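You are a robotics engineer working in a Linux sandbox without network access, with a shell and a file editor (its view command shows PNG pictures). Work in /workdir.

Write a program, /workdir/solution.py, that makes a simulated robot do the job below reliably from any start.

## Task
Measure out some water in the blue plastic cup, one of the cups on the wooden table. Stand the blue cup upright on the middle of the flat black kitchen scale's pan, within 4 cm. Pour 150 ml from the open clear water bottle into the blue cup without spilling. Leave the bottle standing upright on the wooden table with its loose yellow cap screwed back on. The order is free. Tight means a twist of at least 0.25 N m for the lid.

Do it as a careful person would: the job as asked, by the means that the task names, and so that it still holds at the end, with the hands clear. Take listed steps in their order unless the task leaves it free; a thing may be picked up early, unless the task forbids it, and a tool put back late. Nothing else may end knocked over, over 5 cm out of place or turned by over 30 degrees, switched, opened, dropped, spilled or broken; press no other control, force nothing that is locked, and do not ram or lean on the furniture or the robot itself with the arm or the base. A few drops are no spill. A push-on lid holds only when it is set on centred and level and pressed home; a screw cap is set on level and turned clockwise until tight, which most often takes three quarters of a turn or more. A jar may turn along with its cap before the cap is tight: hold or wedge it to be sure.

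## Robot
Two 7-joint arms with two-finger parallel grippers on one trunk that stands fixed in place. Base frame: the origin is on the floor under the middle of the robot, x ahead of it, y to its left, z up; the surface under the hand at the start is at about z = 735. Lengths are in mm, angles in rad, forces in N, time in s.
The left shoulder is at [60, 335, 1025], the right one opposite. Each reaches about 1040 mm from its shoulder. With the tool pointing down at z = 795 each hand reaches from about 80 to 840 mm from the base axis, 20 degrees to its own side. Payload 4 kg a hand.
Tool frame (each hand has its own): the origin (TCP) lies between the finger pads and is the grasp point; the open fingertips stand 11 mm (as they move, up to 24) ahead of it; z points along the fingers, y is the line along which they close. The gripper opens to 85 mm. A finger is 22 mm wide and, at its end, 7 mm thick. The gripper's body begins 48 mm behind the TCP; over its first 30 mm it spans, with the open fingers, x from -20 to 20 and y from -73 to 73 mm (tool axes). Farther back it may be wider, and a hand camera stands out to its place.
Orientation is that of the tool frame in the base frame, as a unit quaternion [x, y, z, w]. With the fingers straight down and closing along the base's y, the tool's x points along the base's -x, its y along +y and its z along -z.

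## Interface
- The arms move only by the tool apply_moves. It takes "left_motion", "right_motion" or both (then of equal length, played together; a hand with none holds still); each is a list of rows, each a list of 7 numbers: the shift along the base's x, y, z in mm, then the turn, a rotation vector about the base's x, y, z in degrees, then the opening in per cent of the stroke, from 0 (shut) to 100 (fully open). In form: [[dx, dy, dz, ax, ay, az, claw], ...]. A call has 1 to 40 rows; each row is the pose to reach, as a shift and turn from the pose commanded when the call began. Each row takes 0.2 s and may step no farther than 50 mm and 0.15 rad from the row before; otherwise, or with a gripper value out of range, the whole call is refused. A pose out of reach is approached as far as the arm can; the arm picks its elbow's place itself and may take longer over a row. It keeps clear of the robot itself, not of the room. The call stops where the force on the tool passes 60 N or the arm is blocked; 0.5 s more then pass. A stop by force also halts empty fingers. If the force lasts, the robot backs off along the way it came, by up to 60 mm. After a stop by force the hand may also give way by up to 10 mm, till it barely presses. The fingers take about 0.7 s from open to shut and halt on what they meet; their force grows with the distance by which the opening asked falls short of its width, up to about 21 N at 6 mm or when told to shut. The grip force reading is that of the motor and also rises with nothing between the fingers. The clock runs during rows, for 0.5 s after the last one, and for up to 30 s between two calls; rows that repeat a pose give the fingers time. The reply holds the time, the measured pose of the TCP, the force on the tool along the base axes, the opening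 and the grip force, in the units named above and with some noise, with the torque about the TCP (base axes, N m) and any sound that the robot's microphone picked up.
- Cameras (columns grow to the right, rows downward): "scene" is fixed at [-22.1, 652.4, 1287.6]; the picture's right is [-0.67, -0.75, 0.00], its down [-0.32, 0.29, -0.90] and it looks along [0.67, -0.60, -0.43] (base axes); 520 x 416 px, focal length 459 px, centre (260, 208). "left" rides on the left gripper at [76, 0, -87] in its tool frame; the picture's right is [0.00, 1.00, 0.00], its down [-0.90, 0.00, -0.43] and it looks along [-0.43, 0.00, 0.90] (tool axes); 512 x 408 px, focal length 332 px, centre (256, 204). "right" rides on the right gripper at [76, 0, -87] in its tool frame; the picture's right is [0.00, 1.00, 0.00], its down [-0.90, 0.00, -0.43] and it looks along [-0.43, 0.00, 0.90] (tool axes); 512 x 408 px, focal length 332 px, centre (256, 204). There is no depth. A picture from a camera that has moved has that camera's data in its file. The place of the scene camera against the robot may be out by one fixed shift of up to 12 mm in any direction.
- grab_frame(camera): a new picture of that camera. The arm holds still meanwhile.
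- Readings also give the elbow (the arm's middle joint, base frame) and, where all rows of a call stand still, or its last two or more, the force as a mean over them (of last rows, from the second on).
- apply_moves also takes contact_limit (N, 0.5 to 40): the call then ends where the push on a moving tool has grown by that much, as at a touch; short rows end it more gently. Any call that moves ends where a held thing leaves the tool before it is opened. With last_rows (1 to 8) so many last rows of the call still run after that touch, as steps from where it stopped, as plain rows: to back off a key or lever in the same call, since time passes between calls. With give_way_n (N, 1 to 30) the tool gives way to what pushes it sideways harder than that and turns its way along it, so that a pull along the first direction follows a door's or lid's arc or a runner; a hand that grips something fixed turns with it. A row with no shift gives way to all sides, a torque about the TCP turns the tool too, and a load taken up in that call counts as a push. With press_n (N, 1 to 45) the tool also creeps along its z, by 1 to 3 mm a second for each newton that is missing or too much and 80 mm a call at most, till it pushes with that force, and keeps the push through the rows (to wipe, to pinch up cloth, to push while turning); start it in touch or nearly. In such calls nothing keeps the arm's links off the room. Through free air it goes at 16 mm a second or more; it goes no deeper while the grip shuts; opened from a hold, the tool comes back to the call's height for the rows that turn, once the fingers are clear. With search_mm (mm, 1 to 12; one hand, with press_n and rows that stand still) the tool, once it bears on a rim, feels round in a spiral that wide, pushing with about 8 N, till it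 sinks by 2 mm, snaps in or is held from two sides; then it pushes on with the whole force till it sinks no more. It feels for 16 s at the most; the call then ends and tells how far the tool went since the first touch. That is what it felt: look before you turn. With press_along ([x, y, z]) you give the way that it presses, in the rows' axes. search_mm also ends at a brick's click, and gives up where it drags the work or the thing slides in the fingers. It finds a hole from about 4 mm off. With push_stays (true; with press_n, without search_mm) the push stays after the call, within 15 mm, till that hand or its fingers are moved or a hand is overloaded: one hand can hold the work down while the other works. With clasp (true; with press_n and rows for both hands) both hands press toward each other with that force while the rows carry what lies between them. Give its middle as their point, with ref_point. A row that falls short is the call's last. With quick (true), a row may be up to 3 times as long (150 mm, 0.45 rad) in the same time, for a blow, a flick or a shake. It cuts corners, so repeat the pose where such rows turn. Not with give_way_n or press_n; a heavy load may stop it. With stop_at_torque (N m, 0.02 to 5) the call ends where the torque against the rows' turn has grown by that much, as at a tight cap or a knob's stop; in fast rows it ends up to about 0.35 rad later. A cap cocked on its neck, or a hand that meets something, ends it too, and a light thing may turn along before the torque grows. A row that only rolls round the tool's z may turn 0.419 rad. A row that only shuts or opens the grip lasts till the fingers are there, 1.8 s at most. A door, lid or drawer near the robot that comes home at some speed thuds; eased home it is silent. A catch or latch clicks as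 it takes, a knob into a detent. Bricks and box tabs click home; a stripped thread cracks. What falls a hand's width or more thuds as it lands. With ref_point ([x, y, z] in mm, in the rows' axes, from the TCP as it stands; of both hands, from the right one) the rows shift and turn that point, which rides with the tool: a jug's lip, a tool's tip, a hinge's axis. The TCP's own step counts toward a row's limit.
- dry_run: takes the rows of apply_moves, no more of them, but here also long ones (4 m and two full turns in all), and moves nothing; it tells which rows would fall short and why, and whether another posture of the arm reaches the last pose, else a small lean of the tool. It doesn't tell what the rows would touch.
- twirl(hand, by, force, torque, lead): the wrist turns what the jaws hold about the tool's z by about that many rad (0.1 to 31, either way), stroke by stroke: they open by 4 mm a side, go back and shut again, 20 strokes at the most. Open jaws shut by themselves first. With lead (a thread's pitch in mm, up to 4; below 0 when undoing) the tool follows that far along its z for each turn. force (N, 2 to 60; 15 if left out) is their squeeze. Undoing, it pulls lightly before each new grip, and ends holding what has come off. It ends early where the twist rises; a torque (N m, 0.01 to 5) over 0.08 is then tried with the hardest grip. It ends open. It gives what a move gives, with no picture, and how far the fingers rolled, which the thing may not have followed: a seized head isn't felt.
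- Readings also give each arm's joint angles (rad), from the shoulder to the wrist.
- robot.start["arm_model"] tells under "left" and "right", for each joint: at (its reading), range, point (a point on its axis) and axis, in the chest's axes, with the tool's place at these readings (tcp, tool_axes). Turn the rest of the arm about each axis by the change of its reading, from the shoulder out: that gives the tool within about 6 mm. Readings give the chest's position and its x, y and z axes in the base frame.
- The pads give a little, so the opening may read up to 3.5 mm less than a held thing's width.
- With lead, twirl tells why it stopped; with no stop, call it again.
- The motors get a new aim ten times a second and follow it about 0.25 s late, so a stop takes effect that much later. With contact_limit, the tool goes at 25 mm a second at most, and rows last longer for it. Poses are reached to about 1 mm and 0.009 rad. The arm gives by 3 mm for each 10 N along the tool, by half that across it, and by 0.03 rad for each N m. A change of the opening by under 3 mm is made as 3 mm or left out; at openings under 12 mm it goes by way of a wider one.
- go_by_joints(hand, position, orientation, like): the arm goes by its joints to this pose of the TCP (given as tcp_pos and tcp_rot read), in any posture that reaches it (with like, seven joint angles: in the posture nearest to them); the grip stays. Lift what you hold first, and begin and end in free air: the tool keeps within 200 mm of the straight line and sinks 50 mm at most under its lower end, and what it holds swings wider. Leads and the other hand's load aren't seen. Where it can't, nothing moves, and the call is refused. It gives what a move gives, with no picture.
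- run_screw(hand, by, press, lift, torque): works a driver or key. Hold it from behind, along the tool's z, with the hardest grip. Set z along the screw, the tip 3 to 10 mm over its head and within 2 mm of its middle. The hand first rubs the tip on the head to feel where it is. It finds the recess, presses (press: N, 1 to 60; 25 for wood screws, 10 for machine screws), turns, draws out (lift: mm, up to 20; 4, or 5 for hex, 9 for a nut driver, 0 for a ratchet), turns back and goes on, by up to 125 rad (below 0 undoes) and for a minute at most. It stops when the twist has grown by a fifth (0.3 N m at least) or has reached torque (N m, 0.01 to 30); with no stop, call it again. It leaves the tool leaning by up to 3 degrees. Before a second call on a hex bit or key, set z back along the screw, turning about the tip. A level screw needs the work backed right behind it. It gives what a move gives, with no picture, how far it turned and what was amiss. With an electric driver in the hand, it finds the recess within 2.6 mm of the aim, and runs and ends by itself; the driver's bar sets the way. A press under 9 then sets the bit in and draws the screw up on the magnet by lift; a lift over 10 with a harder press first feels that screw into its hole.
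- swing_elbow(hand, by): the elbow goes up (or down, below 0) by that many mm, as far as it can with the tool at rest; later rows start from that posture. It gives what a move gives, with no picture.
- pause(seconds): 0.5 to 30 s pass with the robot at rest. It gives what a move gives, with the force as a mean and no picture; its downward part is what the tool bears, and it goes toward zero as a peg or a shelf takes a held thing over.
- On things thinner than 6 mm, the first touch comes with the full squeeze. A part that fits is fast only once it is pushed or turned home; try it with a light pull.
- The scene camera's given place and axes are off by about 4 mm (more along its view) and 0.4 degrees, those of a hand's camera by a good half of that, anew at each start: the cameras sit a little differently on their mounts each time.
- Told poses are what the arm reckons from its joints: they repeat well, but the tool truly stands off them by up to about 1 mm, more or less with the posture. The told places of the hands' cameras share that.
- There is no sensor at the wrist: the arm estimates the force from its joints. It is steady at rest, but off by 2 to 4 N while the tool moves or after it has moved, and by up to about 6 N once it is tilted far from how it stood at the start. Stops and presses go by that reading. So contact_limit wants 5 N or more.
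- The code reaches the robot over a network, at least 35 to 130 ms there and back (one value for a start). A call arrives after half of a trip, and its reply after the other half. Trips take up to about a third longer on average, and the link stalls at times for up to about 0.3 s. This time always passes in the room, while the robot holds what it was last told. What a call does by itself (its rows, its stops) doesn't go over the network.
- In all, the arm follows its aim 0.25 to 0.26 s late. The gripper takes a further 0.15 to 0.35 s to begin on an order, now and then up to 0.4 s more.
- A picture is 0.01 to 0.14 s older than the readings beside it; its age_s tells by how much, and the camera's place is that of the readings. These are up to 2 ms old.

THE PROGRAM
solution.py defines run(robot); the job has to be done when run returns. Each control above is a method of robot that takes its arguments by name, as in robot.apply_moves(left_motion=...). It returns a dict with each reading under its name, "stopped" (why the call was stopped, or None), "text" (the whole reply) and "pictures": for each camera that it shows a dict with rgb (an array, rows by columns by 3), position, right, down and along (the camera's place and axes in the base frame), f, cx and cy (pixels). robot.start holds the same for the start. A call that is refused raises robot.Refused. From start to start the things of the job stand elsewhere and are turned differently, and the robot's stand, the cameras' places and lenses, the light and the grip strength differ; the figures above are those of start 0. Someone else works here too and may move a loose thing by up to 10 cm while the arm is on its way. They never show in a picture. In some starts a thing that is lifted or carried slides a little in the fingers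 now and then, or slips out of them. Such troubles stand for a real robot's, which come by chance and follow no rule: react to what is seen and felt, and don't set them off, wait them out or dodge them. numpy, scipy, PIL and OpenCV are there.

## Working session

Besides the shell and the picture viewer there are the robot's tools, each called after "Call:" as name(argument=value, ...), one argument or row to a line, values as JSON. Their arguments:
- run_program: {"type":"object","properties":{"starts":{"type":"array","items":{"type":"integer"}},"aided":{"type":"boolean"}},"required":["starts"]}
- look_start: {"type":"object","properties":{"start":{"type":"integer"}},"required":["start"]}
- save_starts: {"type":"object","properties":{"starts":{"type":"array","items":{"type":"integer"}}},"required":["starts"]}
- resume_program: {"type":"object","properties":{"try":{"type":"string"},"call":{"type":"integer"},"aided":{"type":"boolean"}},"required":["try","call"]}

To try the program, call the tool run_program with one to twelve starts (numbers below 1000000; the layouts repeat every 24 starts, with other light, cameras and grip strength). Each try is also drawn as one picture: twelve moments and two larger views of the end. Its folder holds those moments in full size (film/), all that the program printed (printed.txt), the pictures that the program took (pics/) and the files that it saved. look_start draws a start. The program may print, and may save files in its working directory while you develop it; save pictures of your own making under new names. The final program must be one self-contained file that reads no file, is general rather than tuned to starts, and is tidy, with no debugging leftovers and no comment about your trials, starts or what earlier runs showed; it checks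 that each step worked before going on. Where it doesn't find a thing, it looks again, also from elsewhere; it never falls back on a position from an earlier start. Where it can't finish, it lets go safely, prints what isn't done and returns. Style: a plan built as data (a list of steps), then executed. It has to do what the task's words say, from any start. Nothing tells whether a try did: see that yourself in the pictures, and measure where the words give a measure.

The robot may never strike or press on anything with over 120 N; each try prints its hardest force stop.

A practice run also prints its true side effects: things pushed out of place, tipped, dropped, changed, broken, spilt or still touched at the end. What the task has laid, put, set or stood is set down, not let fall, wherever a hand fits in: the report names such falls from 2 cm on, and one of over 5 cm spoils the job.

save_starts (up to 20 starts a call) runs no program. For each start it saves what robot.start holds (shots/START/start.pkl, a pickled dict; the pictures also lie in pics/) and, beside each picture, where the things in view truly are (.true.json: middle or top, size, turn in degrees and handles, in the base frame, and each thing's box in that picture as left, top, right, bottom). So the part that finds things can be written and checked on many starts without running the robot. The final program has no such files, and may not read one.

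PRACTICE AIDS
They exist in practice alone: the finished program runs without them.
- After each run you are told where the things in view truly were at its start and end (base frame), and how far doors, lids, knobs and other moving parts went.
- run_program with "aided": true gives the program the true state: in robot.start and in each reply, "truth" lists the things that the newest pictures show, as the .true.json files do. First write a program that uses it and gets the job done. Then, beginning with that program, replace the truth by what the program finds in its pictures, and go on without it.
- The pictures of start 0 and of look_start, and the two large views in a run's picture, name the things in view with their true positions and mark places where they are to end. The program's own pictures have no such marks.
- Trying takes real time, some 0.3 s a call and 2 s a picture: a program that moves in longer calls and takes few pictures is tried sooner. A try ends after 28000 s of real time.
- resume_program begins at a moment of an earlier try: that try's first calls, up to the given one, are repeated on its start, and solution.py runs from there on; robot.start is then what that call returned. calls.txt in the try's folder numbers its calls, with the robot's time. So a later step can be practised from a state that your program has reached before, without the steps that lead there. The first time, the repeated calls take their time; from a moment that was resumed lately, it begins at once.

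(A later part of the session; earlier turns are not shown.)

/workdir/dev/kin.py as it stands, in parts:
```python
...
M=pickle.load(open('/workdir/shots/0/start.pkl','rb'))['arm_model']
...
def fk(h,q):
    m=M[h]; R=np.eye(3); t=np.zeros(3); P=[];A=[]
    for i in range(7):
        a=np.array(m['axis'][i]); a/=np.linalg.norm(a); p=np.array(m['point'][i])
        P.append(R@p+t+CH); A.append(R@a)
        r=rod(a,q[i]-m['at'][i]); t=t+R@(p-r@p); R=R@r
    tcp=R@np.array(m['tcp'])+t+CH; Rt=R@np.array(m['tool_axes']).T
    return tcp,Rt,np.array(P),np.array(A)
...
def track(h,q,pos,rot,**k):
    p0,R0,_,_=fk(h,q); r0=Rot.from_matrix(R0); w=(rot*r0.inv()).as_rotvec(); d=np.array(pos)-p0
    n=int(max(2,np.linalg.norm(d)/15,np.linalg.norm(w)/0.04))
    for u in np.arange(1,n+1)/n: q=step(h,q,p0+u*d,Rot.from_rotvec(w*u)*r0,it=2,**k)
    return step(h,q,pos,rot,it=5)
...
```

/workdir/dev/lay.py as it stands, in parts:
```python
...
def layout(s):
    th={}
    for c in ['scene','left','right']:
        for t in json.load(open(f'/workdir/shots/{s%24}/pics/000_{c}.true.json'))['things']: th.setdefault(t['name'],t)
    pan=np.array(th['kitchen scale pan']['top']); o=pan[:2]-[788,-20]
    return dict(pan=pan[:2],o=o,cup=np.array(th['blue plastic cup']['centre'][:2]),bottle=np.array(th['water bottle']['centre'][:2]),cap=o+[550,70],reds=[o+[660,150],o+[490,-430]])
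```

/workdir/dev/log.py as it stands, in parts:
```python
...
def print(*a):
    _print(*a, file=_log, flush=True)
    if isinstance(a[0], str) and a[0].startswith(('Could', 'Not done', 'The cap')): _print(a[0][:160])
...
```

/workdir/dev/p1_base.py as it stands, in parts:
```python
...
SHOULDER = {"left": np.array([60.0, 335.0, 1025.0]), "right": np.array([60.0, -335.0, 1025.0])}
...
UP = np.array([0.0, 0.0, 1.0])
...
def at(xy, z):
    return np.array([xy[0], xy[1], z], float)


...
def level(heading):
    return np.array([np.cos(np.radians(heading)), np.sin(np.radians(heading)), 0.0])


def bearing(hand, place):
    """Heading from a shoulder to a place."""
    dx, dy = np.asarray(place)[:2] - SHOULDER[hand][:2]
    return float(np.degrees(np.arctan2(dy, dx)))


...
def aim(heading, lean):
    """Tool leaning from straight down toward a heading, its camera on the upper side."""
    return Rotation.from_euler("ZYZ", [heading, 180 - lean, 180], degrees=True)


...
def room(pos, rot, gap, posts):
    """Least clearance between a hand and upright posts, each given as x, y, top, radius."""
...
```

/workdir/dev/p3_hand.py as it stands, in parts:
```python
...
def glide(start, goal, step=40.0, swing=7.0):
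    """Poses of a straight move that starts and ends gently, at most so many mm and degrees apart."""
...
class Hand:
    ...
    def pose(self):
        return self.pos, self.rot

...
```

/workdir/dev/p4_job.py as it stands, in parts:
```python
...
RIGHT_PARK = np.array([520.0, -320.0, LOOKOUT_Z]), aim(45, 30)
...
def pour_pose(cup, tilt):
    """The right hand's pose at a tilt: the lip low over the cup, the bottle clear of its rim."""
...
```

View /workdir/dev/g.png

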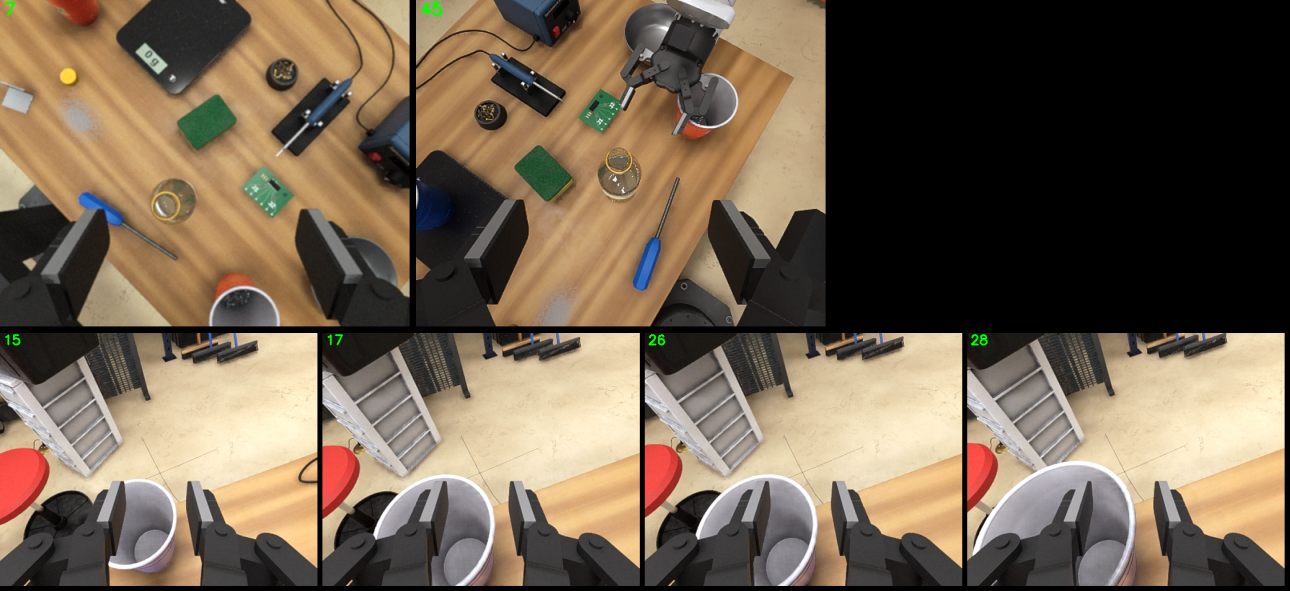

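```bash
cd /workdir/dev; cat > sim3.py <<'EOF'
import sys; sys.path.insert(0,'/workdir/dev')
exec(''.join(open(f'/workdir/dev/{f}.py').read() for f in ('p1_base','p2_font','p2_see','p3_hand','p4_job')))
import kin; from lay import layout
np.set_printoptions(precision=1,suppress=True,linewidth=200)
LIM=np.array(kin.M['right']['range'])
def go(h,q,pose,w):
    p0,R0,_,_=kin.fk(h,q)
    for p,r in glide((p0,Rotation.from_matrix(R0)),pose,40,7):
        q=kin.track(h,q,p,r); m=np.minimum(q-LIM[:,0],LIM[:,1]-q)
        if m.min()<w.get('lim',(9,0))[0]: w['lim']=(round(m.min(),2),int(m.argmin())+1)
    w['err']=max(w.get('err',0),round(np.linalg.norm(kin.fk(h,q)[0]-pose[0])))
    return q
if __name__=='__main__':
  q0=np.array([-1.3,0.5,-1.5,1.6,0.2,1.1,0.6]); q0=kin.track('right',q0,*RIGHT_PARK)
  ST=((75,170),(65,70),(55,25),(2,0))
  for s in map(int,sys.argv[1:]):
    L=layout(s); posts=[(*c,855,48.5) for c in L['reds']]; b=L['bottle']; print('layout',s,b,round(bearing('right',b)))
    for hd in range(-60,126,10):
        w={}; q=q0; poses=[(at(b,815+up)-back*level(hd),aim(hd,70)) for back,up in ST]
        for p in poses: q=go('right',q,p,w)
        qg=q; e=kin.fk('right',q)[2][3]
        q=go('right',q,(poses[-1][0]+60*UP,poses[-1][1]),w); w2={}
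        for t in (0,50,100): q=go('right',q,pour_pose(L['pan'],t),w2)
        print(hd,'room',round(min(room(*p,85,posts) for p in poses)),'stretch',round(min(np.linalg.norm(p-310*r.apply(UP)-SHOULDER['right']) for p,r in poses)),w,w2,qg,e.round(),q,kin.fk('right',q)[2][3].round())
EOF
python3 sim3.py 23 19 9 2 | sed 's/np.float64//g'
```

```text
layout 23 [ 489. -291.] 6
-60 room 100 stretch 423 {'lim': ((0.0), 3), 'err': 0} {'lim': ((0.0), 7), 'err': 35} [-2.3 -1.1 -2.9  2.   1.2  1.1 -2.9] [ 278.  -33. 1229.] [-2.3 -1.2 -2.4  1.9  2.3  1.  -1.7] [ 297.  -13. 1169.]
-50 room 95 stretch 375 {'lim': ((0.0), 3), 'err': 0} {'lim': ((0.0), 7), 'err': 35} [-2.2 -1.1 -2.8  2.1  1.4  1.  -3.1] [ 249.  -12. 1226.] [-2.3 -1.2 -2.4  1.9  2.3  1.  -1.7] [ 297.  -13. 1169.]
-40 room 91 stretch 316 {'lim': ((0.0), 3), 'err': 0} {'lim': ((0.0), 7), 'err': 35} [-2.2 -1.1 -2.9  2.3  1.7  1.  -3.1] [ 253.  -11. 1222.] [-2.3 -1.2 -2.4  1.9  2.3  1.  -1.7] [ 297.  -13. 1169.]
-30 room 89 stretch 255 {'lim': ((0.0), 3), 'err': 0} {'lim': ((0.06), 4), 'err': 0} [-2.3 -1.1 -3.   2.4 -1.1 -1.2 -0.5] [ 290.  -29. 1208.] [-2.1 -1.4 -2.   1.9 -0.8 -0.7  1.1] [ 243.   45. 1077.]
-20 room 83 stretch 194 {'lim': ((0.0), 3), 'err': 78} {'lim': ((0.01), 4), 'err': 0} [-2.2 -1.2 -2.8  2.5 -0.8 -1.3 -0.7] [ 292.   -7. 1164.] [-2.  -1.7 -1.8  1.9 -0.6 -0.5  0.6] [210.  61. 980.]
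-10 room 74 stretch 136 {'lim': ((0.0), 4), 'err': 188} {'lim': ((0.03), 4), 'err': 0} [-2.  -1.5 -2.3  2.5 -0.4 -1.4 -1.3] [ 231.   55. 1036.] [-2.  -2.  -1.4  1.9  0.2 -0.4 -0.5] [191.  25. 839.]
0 room 64 stretch 92 {'lim': ((0.0), 4), 'err': 278} {'lim': ((0.0), 2), 'err': 6} [-2.  -2.  -1.9  2.5 -0.2 -1.7 -1.8] [218.  21. 854.] [-2.  -2.2 -1.1  1.9  0.6 -0.5 -1.1] [198. -23. 773.]
10 room 55 stretch 87 {'lim': ((0.0), 4), 'err': 288} {'lim': ((0.01), 4), 'err': 0} [-1.   2.2 -1.2  2.5  0.3 -1.7  2. ] [ 237. -632.  791.] [-0.2  1.5 -1.1  1.9 -0.1 -1.9  2.8] [ 469. -415. 1074.]
20 room 36 stretch 127 {'lim': ((0.0), 4), 'err': 203} {'lim': ((0.01), 4), 'err': 0} [-1.1  1.8 -0.9  2.5  0.3 -1.3  1.6] [ 228. -708.  947.] [-0.   1.2 -0.7  1.9 -0.4 -1.8  2.4] [ 457. -340. 1165.]
30 room 19 stretch 183 {'lim': ((0.0), 4), 'err': 95} {'lim': ((0.0), 4), 'err': 0} [-1.2  1.6 -0.9  2.5  0.5 -0.9  1.4] [ 194. -729. 1032.] [ 0.1  1.2 -0.5  1.9 -0.5 -1.7  2.2] [ 441. -291. 1198.]
40 room 8 stretch 244 {'lim': ((0.04), 4), 'err': 0} {'lim': ((0.07), 4), 'err': 0} [-1.3  1.5 -0.9  2.4  0.6 -0.4  1.3] [ 146. -741. 1048.] [ 0.2  1.1 -0.4  1.9 -0.5 -1.7  2.2] [ 437. -278. 1205.]
50 room -6 stretch 306 {'lim': ((0.23), 4), 'err': 0} {'lim': ((0.19), 4), 'err': 0} [-1.4  1.6 -1.1  2.3  0.6 -0.   1.3] [ 116. -747. 1025.] [ 0.2  1.1 -0.4  1.9 -0.5 -1.7  2.1] [ 434. -271. 1208.]
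60 room -26 stretch 366 {'lim': ((0.39), 4), 'err': 0} {'lim': ((0.27), 4), 'err': 0} [-1.4  1.7 -1.2  2.1  0.6  0.3  1.3] [ 113. -746.  995.] [ 0.2  1.1 -0.4  1.9 -0.6 -1.7  2.1] [ 432. -267. 1210.]
70 room -35 stretch 415 {'lim': ((0.5), 2), 'err': 0} {'lim': ((0.33), 4), 'err': 0} [-1.4  1.7 -1.3  1.9  0.5  0.6  1.4] [ 134. -742.  977.] [ 0.2  1.1 -0.4  1.9 -0.6 -1.7  2.1] [ 432. -265. 1211.]
80 room -35 stretch 462 {'lim': ((0.48), 2), 'err': 0} {'lim': ((0.37), 4), 'err': 0} [-1.3  1.7 -1.4  1.8  0.5  0.9  1.5] [ 168. -733.  969.] [ 0.2  1.1 -0.4  1.9 -0.6 -1.7  2.1] [ 431. -263. 1212.]
90 room -28 stretch 507 {'lim': ((0.47), 2), 'err': 0} {'lim': ((0.37), 6), 'err': 0} [-1.2  1.7 -1.4  1.6  0.5  1.1  1.6] [ 209. -719.  966.] [ 0.2  1.1 -0.4  1.9 -0.6 -1.7  2.1] [ 430. -262. 1212.]
100 room -8 stretch 549 {'lim': ((0.46), 6), 'err': 0} {'lim': ((0.38), 6), 'err': 0} [-1.1  1.7 -1.4  1.4  0.5  1.3  1.7] [ 253. -699.  965.] [ 0.2  1.1 -0.4  1.9 -0.6 -1.7  2.1] [ 430. -260. 1213.]
110 room 7 stretch 587 {'lim': ((0.23), 6), 'err': 0} {'lim': ((0.38), 6), 'err': 0} [-0.9  1.7 -1.4  1.3  0.5  1.5  1.7] [ 297. -673.  966.] [ 0.2  1.1 -0.4  1.9 -0.6 -1.7  2.1] [ 429. -258. 1213.]
120 room 18 stretch 622 {'lim': ((0.01), 6), 'err': 0} {'lim': ((0.33), 6), 'err': 0} [-0.8  1.7 -1.5  1.1  0.5  1.7  1.8] [ 339. -640.  968.] [ 0.2  1.1 -0.4  1.9 -0.6 -1.7  2.1] [ 429. -257. 1214.]
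layout 19 [ 486. -183.] 20
-60 room 138 stretch 504 {'lim': ((0.13), 3), 'err': 0} {'lim': ((0.0), 7), 'err': 35} [-2.  -1.1 -2.9  1.7  0.9  1.2 -2.7] [ 219.   15. 1206.] [-2.3 -1.2 -2.4  1.9  2.3  1.  -1.7] [ 297.  -13. 1169.]
-50 room 154 stretch 457 {'lim': ((0.0), 3), 'err': 0} {'lim': ((0.0), 7), 'err': 35} [-2.1 -1.1 -3.   1.8  1.2  1.2 -2.8] [ 222.    4. 1224.] [-2.3 -1.2 -2.4  1.9  2.3  1.  -1.7] [ 297.  -13. 1169.]
-40 room 172 stretch 409 {'lim': ((0.0), 3), 'err': 0} {'lim': ((0.0), 7), 'err': 35} [-2.  -1.1 -3.   2.   1.4  1.1 -3. ] [ 209.    6. 1231.] [-2.3 -1.2 -2.4  1.9  2.3  1.  -1.7] [ 297.  -13. 1169.]
-30 room 182 stretch 352 {'lim': ((0.0), 3), 'err': 0} {'lim': ((0.0), 7), 'err': 35} [-1.9 -1.1 -2.8  2.2  1.6  0.9 -3.1] [ 174.   23. 1224.] [-2.3 -1.2 -2.4  1.9  2.3  1.  -1.7] [ 297.  -13. 1169.]
-20 room 191 stretch 291 {'lim': ((0.0), 1), 'err': 0} {'lim': ((0.13), 3), 'err': 0} [-2.1 -1.1 -3.   2.3 -1.2 -1.1 -0.3] [ 218.    7. 1222.] [-2.  -1.5 -2.   1.9 -0.8 -0.7  1. ] [ 235.   52. 1057.]
-10 room 182 stretch 229 {'lim': ((0.0), 3), 'err': 27} {'lim': ((0.01), 4), 'err': 0} [-2.1 -1.1 -2.9  2.5 -0.9 -1.3 -0.5] [ 241.    8. 1199.] [-2.  -1.5 -1.9  1.9 -0.7 -0.6  0.9] [ 227.   56. 1035.]
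0 room 172 stretch 171 {'lim': ((0.0), 4), 'err': 114} {'lim': ((0.01), 4), 'err': 0} [-2.  -1.3 -2.7  2.5 -0.6 -1.4 -0.8] [ 230.   36. 1144.] [-1.9 -1.8 -1.6  1.9 -0.3 -0.4  0.2] [198.  54. 923.]
10 room 159 stretch 122 {'lim': ((0.0), 4), 'err': 222} {'lim': ((0.02), 4), 'err': 0} [-1.9 -1.6 -2.2  2.5 -0.2 -1.6 -1.4] [168.  75. 986.] [-2.  -2.1 -1.3  1.9  0.4 -0.4 -0.8] [192.   4. 805.]
20 room 141 stretch 102 {'lim': ((0.0), 4), 'err': 253} {'lim': ((0.02), 4), 'err': 0} [-0.6  2.1 -1.2  2.5  0.3 -1.8  1.8] [ 353. -545.  812.] [-0.2  1.4 -1.   1.9 -0.1 -1.9  2.7] [ 469. -409. 1083.]
30 room 126 stretch 125 {'lim': ((0.0), 4), 'err': 206} {'lim': ((0.03), 4), 'err': 0} [-0.7  1.8 -0.9  2.5  0.3 -1.4  1.5] [ 359. -618.  955.] [ 0.   1.2 -0.7  1.9 -0.4 -1.8  2.3] [ 454. -330. 1173.]
40 room 107 stretch 175 {'lim': ((0.0), 4), 'err': 112} {'lim': ((0.01), 4), 'err': 0} [-0.9  1.6 -0.9  2.5  0.4 -1.   1.3] [ 320. -661. 1029.] [ 0.1  1.1 -0.5  1.9 -0.5 -1.7  2.2] [ 439. -285. 1202.]
50 room 70 stretch 234 {'lim': ((0.0), 4), 'err': 0} {'lim': ((0.06), 4), 'err': 0} [-1.   1.5 -0.9  2.4  0.5 -0.6  1.3] [ 273. -692. 1052.] [ 0.2  1.1 -0.4  1.9 -0.5 -1.7  2.1] [ 434. -272. 1208.]
60 room 34 stretch 295 {'lim': ((0.2), 4), 'err': 0} {'lim': ((0.2), 4), 'err': 0} [-1.1  1.6 -1.1  2.3  0.6 -0.2  1.3] [ 238. -711. 1036.] [ 0.2  1.1 -0.4  1.9 -0.6 -1.7  2.1] [ 433. -268. 1209.]
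70 room 8 stretch 356 {'lim': ((0.38), 4), 'err': 0} {'lim': ((0.29), 4), 'err': 0} [-1.1  1.6 -1.2  2.1  0.6  0.2  1.3] [ 227. -716. 1005.] [ 0.2  1.1 -0.4  1.9 -0.6 -1.7  2.1] [ 432. -266. 1210.]
80 room 0 stretch 413 {'lim': ((0.51), 2), 'err': 0} {'lim': ((0.35), 4), 'err': 0} [-1.1  1.7 -1.3  1.9  0.5  0.5  1.4] [ 239. -709.  983.] [ 0.2  1.1 -0.4  1.9 -0.6 -1.7  2.1] [ 431. -264. 1211.]
90 room 5 stretch 461 {'lim': ((0.49), 2), 'err': 0} {'lim': ((0.37), 6), 'err': 0} [-1.   1.7 -1.3  1.8  0.5  0.8  1.5] [ 265. -694.  972.] [ 0.2  1.1 -0.4  1.9 -0.6 -1.7  2.1] [ 431. -263. 1212.]
100 room 26 stretch 507 {'lim': ((0.48), 2), 'err': 0} {'lim': ((0.37), 6), 'err': 0} [-0.9  1.7 -1.4  1.6  0.5  1.   1.6] [ 299. -672.  968.] [ 0.2  1.1 -0.4  1.9 -0.6 -1.7  2.1] [ 431. -262. 1212.]
110 room 61 stretch 551 {'lim': ((0.48), 2), 'err': 0} {'lim': ((0.38), 6), 'err': 0} [-0.8  1.7 -1.4  1.4  0.4  1.2  1.6] [ 336. -643.  967.] [ 0.2  1.1 -0.4  1.9 -0.6 -1.7  2.1] [ 430. -261. 1213.]
120 room 99 stretch 591 {'lim': ((0.29), 6), 'err': 0} {'lim': ((0.38), 6), 'err': 0} [-0.7  1.7 -1.4  1.3  0.4  1.5  1.7] [ 372. -607.  967.] [ 0.2  1.1 -0.4  1.9 -0.6 -1.7  2.1] [ 430. -259. 1213.]
layout 9 [361. -69.] 41
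-60 room 177 stretch 552 {'lim': ((0.0), 3), 'err': 0} {'lim': ((0.0), 7), 'err': 35} [-1.8 -1.2 -3.   1.5  0.7  1.5 -2.7] [ 133.   49. 1193.] [-2.3 -1.2 -2.4  1.9  2.3  1.  -1.7] [ 297.  -13. 1169.]
-50 room 188 stretch 514 {'lim': ((0.0), 3), 'err': 0} {'lim': ((0.0), 7), 'err': 35} [-1.7 -1.1 -3.   1.6  0.8  1.4 -2.7] [ 108.   46. 1208.] [-2.3 -1.2 -2.4  1.9  2.3  1.  -1.7] [ 297.  -13. 1169.]
-40 room 195 stretch 472 {'lim': ((0.0), 3), 'err': 0} {'lim': ((0.0), 7), 'err': 35} [-1.7 -1.1 -3.   1.8  0.9  1.3 -2.8] [  84.   42. 1221.] [-2.3 -1.2 -2.4  1.9  2.3  1.  -1.7] [ 297.  -13. 1169.]
-30 room 197 stretch 428 {'lim': ((0.0), 3), 'err': 0} {'lim': ((0.0), 7), 'err': 35} [-1.6 -1.1 -3.   1.9  1.1  1.1 -2.9] [  61.   38. 1229.] [-2.3 -1.2 -2.4  1.9  2.3  1.  -1.7] [ 297.  -13. 1169.]
-20 room 200 stretch 382 {'lim': ((0.0), 3), 'err': 0} {'lim': ((0.0), 7), 'err': 35} [-1.5 -1.1 -2.9  2.1  1.3  1.  -3.1] [  29.   36. 1230.] [-2.3 -1.2 -2.4  1.9  2.3  1.  -1.7] [ 297.  -13. 1169.]
-10 room 205 stretch 333 {'lim': ((0.0), 1), 'err': 457} {'lim': ((0.0), 4), 'err': 55} [-3.1  2.2 -3.1  2.5 -3.1 -1.1  2.8] [-281. -342.  778.] [-2.8 -1.1  3.1  1.9 -0.6 -1.5  1.9] [ 400. -191. 1230.]
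0 room 211 stretch 274 {'lim': ((0.0), 1), 'err': 421} {'lim': ((0.0), 1), 'err': 0} [-3.1  2.2 -3.1  2.5 -0.6  1.3  0. ] [-281. -342.  778.] [-1.9 -1.8 -1.6  1.9 -0.4 -0.4  0.3] [200.  56. 932.]
10 room 218 stretch 213 {'lim': ((0.0), 3), 'err': 432} {'lim': ((0.0), 1), 'err': 55} [-3.1  2.2 -3.1  2.5 -0.6  1.2  0.1] [-281. -342.  778.] [-2.8 -1.1  3.1  1.9 -0.6 -1.5  1.9] [ 400. -191. 1230.]
20 room 226 stretch 152 {'lim': ((0.0), 4), 'err': 151} {'lim': ((0.0), 4), 'err': 0} [-1.4 -1.4 -2.5  2.5 -0.6 -1.3 -1.1] [ -45.   74. 1082.] [-1.9 -2.  -1.4  1.9  0.2 -0.4 -0.4] [191.  28. 847.]
30 room 234 stretch 94 {'lim': ((0.0), 4), 'err': 301} {'lim': ((0.0), 4), 'err': 6} [-1.1 -2.  -2.   2.5 -0.1 -1.4 -1.9] [-116.   11.  852.] [-2.  -2.2 -1.1  1.9  0.6 -0.5 -1.1] [198. -23. 773.]
40 room 233 stretch 58 {'lim': ((0.0), 4), 'err': 354} {'lim': ((0.0), 3), 'err': 55} [-2.2 -1.6  3.1  2.5  2.9  2.   2.7] [ 281.   28. 1026.] [-2.8 -1.1  3.1  1.9 -0.6 -1.5  1.9] [ 400. -191. 1230.]
50 room 225 stretch 80 {'lim': ((0.0), 4), 'err': 330} {'lim': ((0.01), 4), 'err': 0} [-0.6  2.2 -1.1  2.5  0.2 -1.5  2.1] [ 329. -544.  782.] [-0.2  1.5 -1.1  1.9 -0.  -1.9  2.8] [ 469. -421. 1063.]
60 room 181 stretch 134 {'lim': ((0.0), 4), 'err': 198} {'lim': ((0.01), 4), 'err': 0} [-0.7  1.8 -0.9  2.5  0.4 -1.1  1.7] [ 371. -602.  944.] [ 0.   1.2 -0.7  1.9 -0.4 -1.8  2.4] [ 454. -331. 1172.]
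70 room 133 stretch 195 {'lim': ((0.0), 4), 'err': 77} {'lim': ((0.0), 4), 'err': 0} [-0.8  1.6 -0.9  2.5  0.5 -0.7  1.4] [ 361. -624. 1024.] [ 0.1  1.1 -0.5  1.9 -0.5 -1.7  2.2] [ 438. -283. 1203.]
80 room 86 stretch 256 {'lim': ((0.06), 4), 'err': 0} {'lim': ((0.06), 4), 'err': 0} [-0.8  1.6 -1.   2.4  0.6 -0.3  1.3] [ 334. -649. 1036.] [ 0.2  1.1 -0.4  1.9 -0.5 -1.7  2.1] [ 434. -272. 1208.]
90 room 51 stretch 316 {'lim': ((0.23), 4), 'err': 0} {'lim': ((0.19), 4), 'err': 0} [-0.9  1.6 -1.1  2.3  0.6  0.1  1.3] [ 321. -660. 1013.] [ 0.2  1.1 -0.4  1.9 -0.6 -1.7  2.1] [ 433. -268. 1209.]
100 room 39 stretch 368 {'lim': ((0.39), 4), 'err': 0} {'lim': ((0.27), 4), 'err': 0} [-0.9  1.7 -1.2  2.1  0.6  0.4  1.4] [ 328. -652.  990.] [ 0.2  1.1 -0.4  1.9 -0.6 -1.7  2.1] [ 432. -267. 1210.]
110 room 47 stretch 415 {'lim': ((0.5), 2), 'err': 0} {'lim': ((0.32), 4), 'err': 0} [-0.8  1.7 -1.3  1.9  0.5  0.7  1.5] [ 349. -632.  976.] [ 0.2  1.1 -0.4  1.9 -0.6 -1.7  2.1] [ 432. -265. 1211.]
120 room 78 stretch 460 {'lim': ((0.48), 2), 'err': 0} {'lim': ((0.36), 4), 'err': 0} [-0.7  1.7 -1.4  1.8  0.5  0.9  1.5] [ 375. -604.  970.] [ 0.2  1.1 -0.4  1.9 -0.6 -1.7  2.1] [ 431. -264. 1211.]
layout 2 [550. 154.] 45
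-60 room 10 stretch 825 {'lim': ((0.0), 4), 'err': 375} {'lim': ((0.0), 2), 'err': 217} [ 0.8  1.2  2.5  0.   1.3 -2.   0.3] [ 339.  -47. 1164.] [1.2 1.9 1.6 1.7 3.1 0.2 3.1] [211.  42. 897.]
-50 room 16 stretch 782 {'lim': ((0.0), 4), 'err': 382} {'lim': ((0.0), 2), 'err': 17} [ 1.2  1.4 -3.1  0.  -2.2  1.8 -2.2] [ 216.   55. 1093.] [-0.1  1.9 -1.6  1.6 -2.8  1.7  0.2] [ 457. -402.  903.]
-40 room 23 stretch 735 {'lim': ((0.0), 4), 'err': 118} {'lim': ((0.18), 2), 'err': 0} [-1.9 -1.6 -2.1  0.2  0.2  1.7 -1.8] [179.  72. 986.] [-2.  -2.  -1.3  1.6  0.8 -0.3 -1.1] [212.  14. 836.]
-30 room 31 stretch 686 {'lim': ((0.5), 4), 'err': 0} {'lim': ((0.26), 2), 'err': 0} [-1.6 -1.6 -1.8  0.8 -0.2  1.2 -1.7] [ 75.  90. 993.] [-2.  -1.9 -1.4  1.6  0.4 -0.2 -0.6] [210.  31. 868.]
-20 room 39 stretch 631 {'lim': ((0.46), 4), 'err': 0} {'lim': ((0.27), 2), 'err': 0} [-1.5 -1.6 -1.8  1.1 -0.2  0.9 -1.6] [ 18.  88. 994.] [-2.  -1.9 -1.4  1.6  0.4 -0.2 -0.6] [210.  32. 872.]
-10 room 47 stretch 569 {'lim': ((0.42), 4), 'err': 0} {'lim': ((0.32), 2), 'err': 0} [-1.4 -1.7 -1.6  1.3 -0.6  0.6 -1.3] [-23.  78. 962.] [-2.  -1.9 -1.5  1.6  0.1 -0.2 -0.2] [211.  39. 890.]
0 room 52 stretch 508 {'lim': ((0.38), 4), 'err': 0} {'lim': ((0.3), 5), 'err': 0} [ 0.9  1.2 -0.5  1.5  2.   1.5 -2.5] [ 316.  -29. 1170.] [ 0.7  1.1  0.3  1.6  2.3  1.2 -1.3] [ 360.  -97. 1206.]
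10 room 43 stretch 449 {'lim': ((0.33), 7), 'err': 0} {'lim': ((0.19), 7), 'err': 0} [ 0.9  1.1 -0.3  1.7  2.1  1.2 -2.7] [ 288.  -26. 1206.] [ 0.8  1.2  0.5  1.7  2.2  1.  -1.4] [ 325.  -44. 1183.]
20 room 35 stretch 397 {'lim': ((0.27), 4), 'err': 0} {'lim': ((0.51), 2), 'err': 0} [ 1.3  1.1  0.3  1.9 -0.8 -0.9 -0. ] [ 181.   23. 1219.] [ 1.2  1.7  1.4  1.7 -0.8 -0.3  0.8] [220.  55. 968.]
30 room 27 stretch 357 {'lim': ((0.26), 4), 'err': 0} {'lim': ((0.54), 4), 'err': 0} [ 0.7  1.1 -0.3  1.9 -0.5 -1.2  0.3] [ 339.  -82. 1219.] [ 0.8  1.2  0.5  1.7 -1.  -1.   1.7] [ 325.  -44. 1183.]
40 room 20 stretch 335 {'lim': ((0.26), 4), 'err': 0} {'lim': ((0.51), 4), 'err': 0} [ 0.5  1.1 -0.5  2.  -0.2 -1.2  0.5] [ 399. -155. 1202.] [ 0.7  1.1  0.3  1.7 -0.9 -1.2  1.8] [ 356.  -92. 1205.]
50 room 13 stretch 336 {'lim': ((0.29), 4), 'err': 0} {'lim': ((0.51), 4), 'err': 0} [ 0.3  1.2 -0.6  2.   0.1 -1.   0.6] [ 439. -232. 1179.] [ 0.6  1.1  0.1  1.6 -0.8 -1.3  1.9] [ 377. -125. 1212.]
60 room 8 stretch 358 {'lim': ((0.37), 4), 'err': 0} {'lim': ((0.53), 4), 'err': 0} [ 0.1  1.3 -0.8  1.9  0.3 -0.8  0.7] [ 462. -309. 1148.] [ 0.5  1.1  0.   1.6 -0.8 -1.3  2. ] [ 392. -153. 1213.]
70 room 4 stretch 398 {'lim': ((0.48), 4), 'err': 0} {'lim': ((0.57), 4), 'err': 0} [-0.1  1.4 -1.   1.8  0.5 -0.5  0.9] [ 471. -380. 1099.] [ 0.4  1.1 -0.1  1.6 -0.7 -1.4  2.1] [ 404. -176. 1211.]
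80 room 4 stretch 450 {'lim': ((0.61), 4), 'err': 0} {'lim': ((0.6), 4), 'err': 0} [-0.2  1.6 -1.2  1.7  0.6 -0.1  1. ] [ 470. -426. 1034.] [ 0.4  1.1 -0.2  1.6 -0.7 -1.4  2.1] [ 413. -192. 1208.]
90 room -4 stretch 509 {'lim': ((0.53), 2), 'err': 0} {'lim': ((0.58), 6), 'err': 0} [-0.2  1.7 -1.3  1.5  0.5  0.3  1.2] [ 466. -434.  989.] [ 0.4  1.1 -0.2  1.6 -0.7 -1.5  2.1] [ 418. -203. 1206.]
100 room -10 stretch 570 {'lim': ((0.49), 2), 'err': 0} {'lim': ((0.56), 6), 'err': 0} [-0.2  1.7 -1.4  1.3  0.4  0.6  1.4] [ 469. -415.  972.] [ 0.3  1.1 -0.3  1.6 -0.7 -1.5  2.2] [ 421. -210. 1204.]
110 room -22 stretch 632 {'lim': ((0.48), 2), 'err': 0} {'lim': ((0.55), 6), 'err': 0} [-0.1  1.7 -1.5  1.   0.4  0.9  1.5] [ 474. -378.  967.] [ 0.3  1.1 -0.3  1.6 -0.7 -1.5  2.2] [ 423. -214. 1202.]
120 room -22 stretch 687 {'lim': ((0.48), 2), 'err': 0} {'lim': ((0.54), 6), 'err': 0} [ 0.1  1.7 -1.5  0.7  0.3  1.3  1.6] [ 477. -320.  968.] [ 0.3  1.1 -0.3  1.6 -0.6 -1.5  2.2] [ 425. -217. 1201.]
```

```bash
cd /workdir/dev; ls; cat build.sh; wc -l p*.py log.py; cat p1_base.py
```

```text
base.py
build.sh
core.py
e1.py
e2.py
e3.py
e4.py
e5.py
font.txt
g.png
g1.png
glyph.py
glyph2.py
glyph3.py
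grid.py
half.py
ink.pkl
kin.py
lay.py
lib3.py
log.py
m0.png
m1.png
m2.png
m3.png
m4.png
m5.png
m6.png
m7.png
mont.py
p1_base.py
p2_font.py
p2_see.py
p3_hand.py
p4_job.py
show.py
sim1.py
sim2.py
sim3.py
summ.py
t2.py
t3.py
t4.py
tv.py
vis0.py
vol.py
z.py
#!/bin/bash
cd /workdir/dev
cat p1_base.py p2_font.py p2_see.py p3_hand.py p4_job.py > ../solution.py
[ "$1" = dev ] && cat log.py >> ../solution.py
python3 -m py_compile ../solution.py && wc -l ../solution.py
rm -rf ../__pycache__
  118 p1_base.py
   29 p2_font.py
  260 p2_see.py
  119 p3_hand.py
  641 p4_job.py
   43 log.py
 1210 total
"""Stand the blue cup on the kitchen scale, pour 150 ml into it and cap the bottle again.

The left hand carries the cup, reads the scale and screws the cap on; the right hand
works the bottle. Lengths are in mm and angles in degrees, in the base frame.
"""
from collections import namedtuple
from functools import cached_property, lru_cache

import cv2
import numpy as np
from scipy.spatial.transform import Rotation

# ---------------------------------------------------------------- the job and its things

WANTED_G = 150
SHORTFALL_G = 3
CAP_TORQUE = 0.45

TABLE = 735.0
PAN = TABLE + 18
PANEL_SIZE = (60.0, 24.5)
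PANEL_TO_PAN = np.array([104.0, 0.0])
CUP_HEIGHT, CUP_RADIUS, CUP_FOOT_RADIUS = 120.0, 48.5, 30.0
RIM_HEIGHT, RIM_RADIUS = 118.5, 47.0
WALL_SLANT = 11.0
BOTTLE_HEIGHT, BOTTLE_RADIUS, MOUTH_RADIUS = 213.0, 32.0, 13.0
RING_HEIGHT, RING_RADIUS = 198.0, 15.0
BOTTLE_DEPTHS, BOTTLE_RADII = [0, 13, 14, 22, 78, 213], [13, 13, 17, 17, 32, 32]
CAP_HEIGHT, CAP_RADIUS = 13.0, 16.0

# ---------------------------------------------------------------- the robot

SHOULDER = {"left": np.array([60.0, 335.0, 1025.0]), "right": np.array([60.0, -335.0, 1025.0])}
WRIST_LENGTH = 310.0
STRETCH_RANGE = (330.0, 712.0)
FULL_OPENING = 85.0
CAMERA_PLACE, CAMERA_SIGHT = np.array([76.0, 0.0, -87.0]), np.array([-0.43, 0.0, 0.90])
UP = np.array([0.0, 0.0, 1.0])

# Balls (x, y, z, radius in tool axes) that cover a hand with its cameras and wrist.
HAND_BALLS = np.array([
    [0, -55, -55, 22], [0, 55, -55, 22], [0, 0, -70, 25], [0, 0, -110, 42], [0, 0, -155, 48],
    [0, 0, -205, 48], [0, 0, -255, 48], [0, 0, -310, 55], [80, 0, -97, 32],
    [62, -25, -165, 30], [62, 25, -165, 30]], float)


class Trouble(Exception):
    """A step did not work."""


# ---------------------------------------------------------------- geometry

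def at(xy, z):
    return np.array([xy[0], xy[1], z], float)


def apart(a, b):
    """Distance between two places as seen from above."""
    return float(np.hypot(a[0] - b[0], a[1] - b[1]))


def level(heading):
    return np.array([np.cos(np.radians(heading)), np.sin(np.radians(heading)), 0.0])


def bearing(hand, place):
    """Heading from a shoulder to a place."""
    dx, dy = np.asarray(place)[:2] - SHOULDER[hand][:2]
    return float(np.degrees(np.arctan2(dy, dx)))


def turn(axis, degrees):
    return Rotation.from_rotvec(np.asarray(axis) * np.radians(degrees))


def aim(heading, lean):
    """Tool leaning from straight down toward a heading, its camera on the upper side."""
    return Rotation.from_euler("ZYZ", [heading, 180 - lean, 180], degrees=True)


def strain(hand, pos, rot):
    """How far a pose puts the wrist outside its comfortable range."""
    stretch = np.linalg.norm(pos - WRIST_LENGTH * rot.apply(UP) - SHOULDER[hand])
    return max(STRETCH_RANGE[0] - stretch, stretch - STRETCH_RANGE[1], 0.0)


def hand_balls(pos, rot, gap):
    fingers = [[0, side * (gap / 2 + out), z, r] for side in (-1, 1)
               for out, z, r in ((4, 10, 11), (10, -22, 16))]
    balls = np.vstack([HAND_BALLS, fingers])
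    return np.column_stack([pos + rot.apply(balls[:, :3]), balls[:, 3]])


def room(pos, rot, gap, posts):
    """Least clearance between a hand and upright posts, each given as x, y, top, radius."""
    if not len(posts):
        return np.inf
    balls, posts = hand_balls(pos, rot, gap)[:, None], np.asarray(posts, float)[None]
    aside = np.linalg.norm(balls[..., :2] - posts[..., :2], axis=-1) - posts[..., 3]
    above = balls[..., 2] - posts[..., 2]
    return float((np.hypot(np.maximum(aside, 0), np.maximum(above, 0)) - balls[..., 3]).min())


def detour(start, goal, posts, width):
    """A point to pass on the way, so that a thing of this radius keeps off the posts."""
    start, goal = np.asarray(start)[:2], np.asarray(goal)[:2]
    offsets = np.mgrid[-240:241:20, -240:241:20].reshape(2, -1).T
    vias = (start + goal) / 2 + offsets
    share = np.linspace(0, 1, 25)[:, None, None]
    path = np.concatenate([start + share * (vias - start), goal + share * (vias - goal)])
    cost = (np.linalg.norm(vias - start, axis=1) + np.linalg.norm(vias - goal, axis=1)
            + 0.05 * np.linalg.norm(offsets, axis=1))
    for post in posts:
        wanted = min(post[3] + width, apart(post, start), apart(post, goal))
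        nearest = np.linalg.norm(path - np.asarray(post[:2]), axis=-1).min(axis=0)
        cost += 30 * np.maximum(wanted - nearest, 0)
    return vias[cost.argmin()]
```

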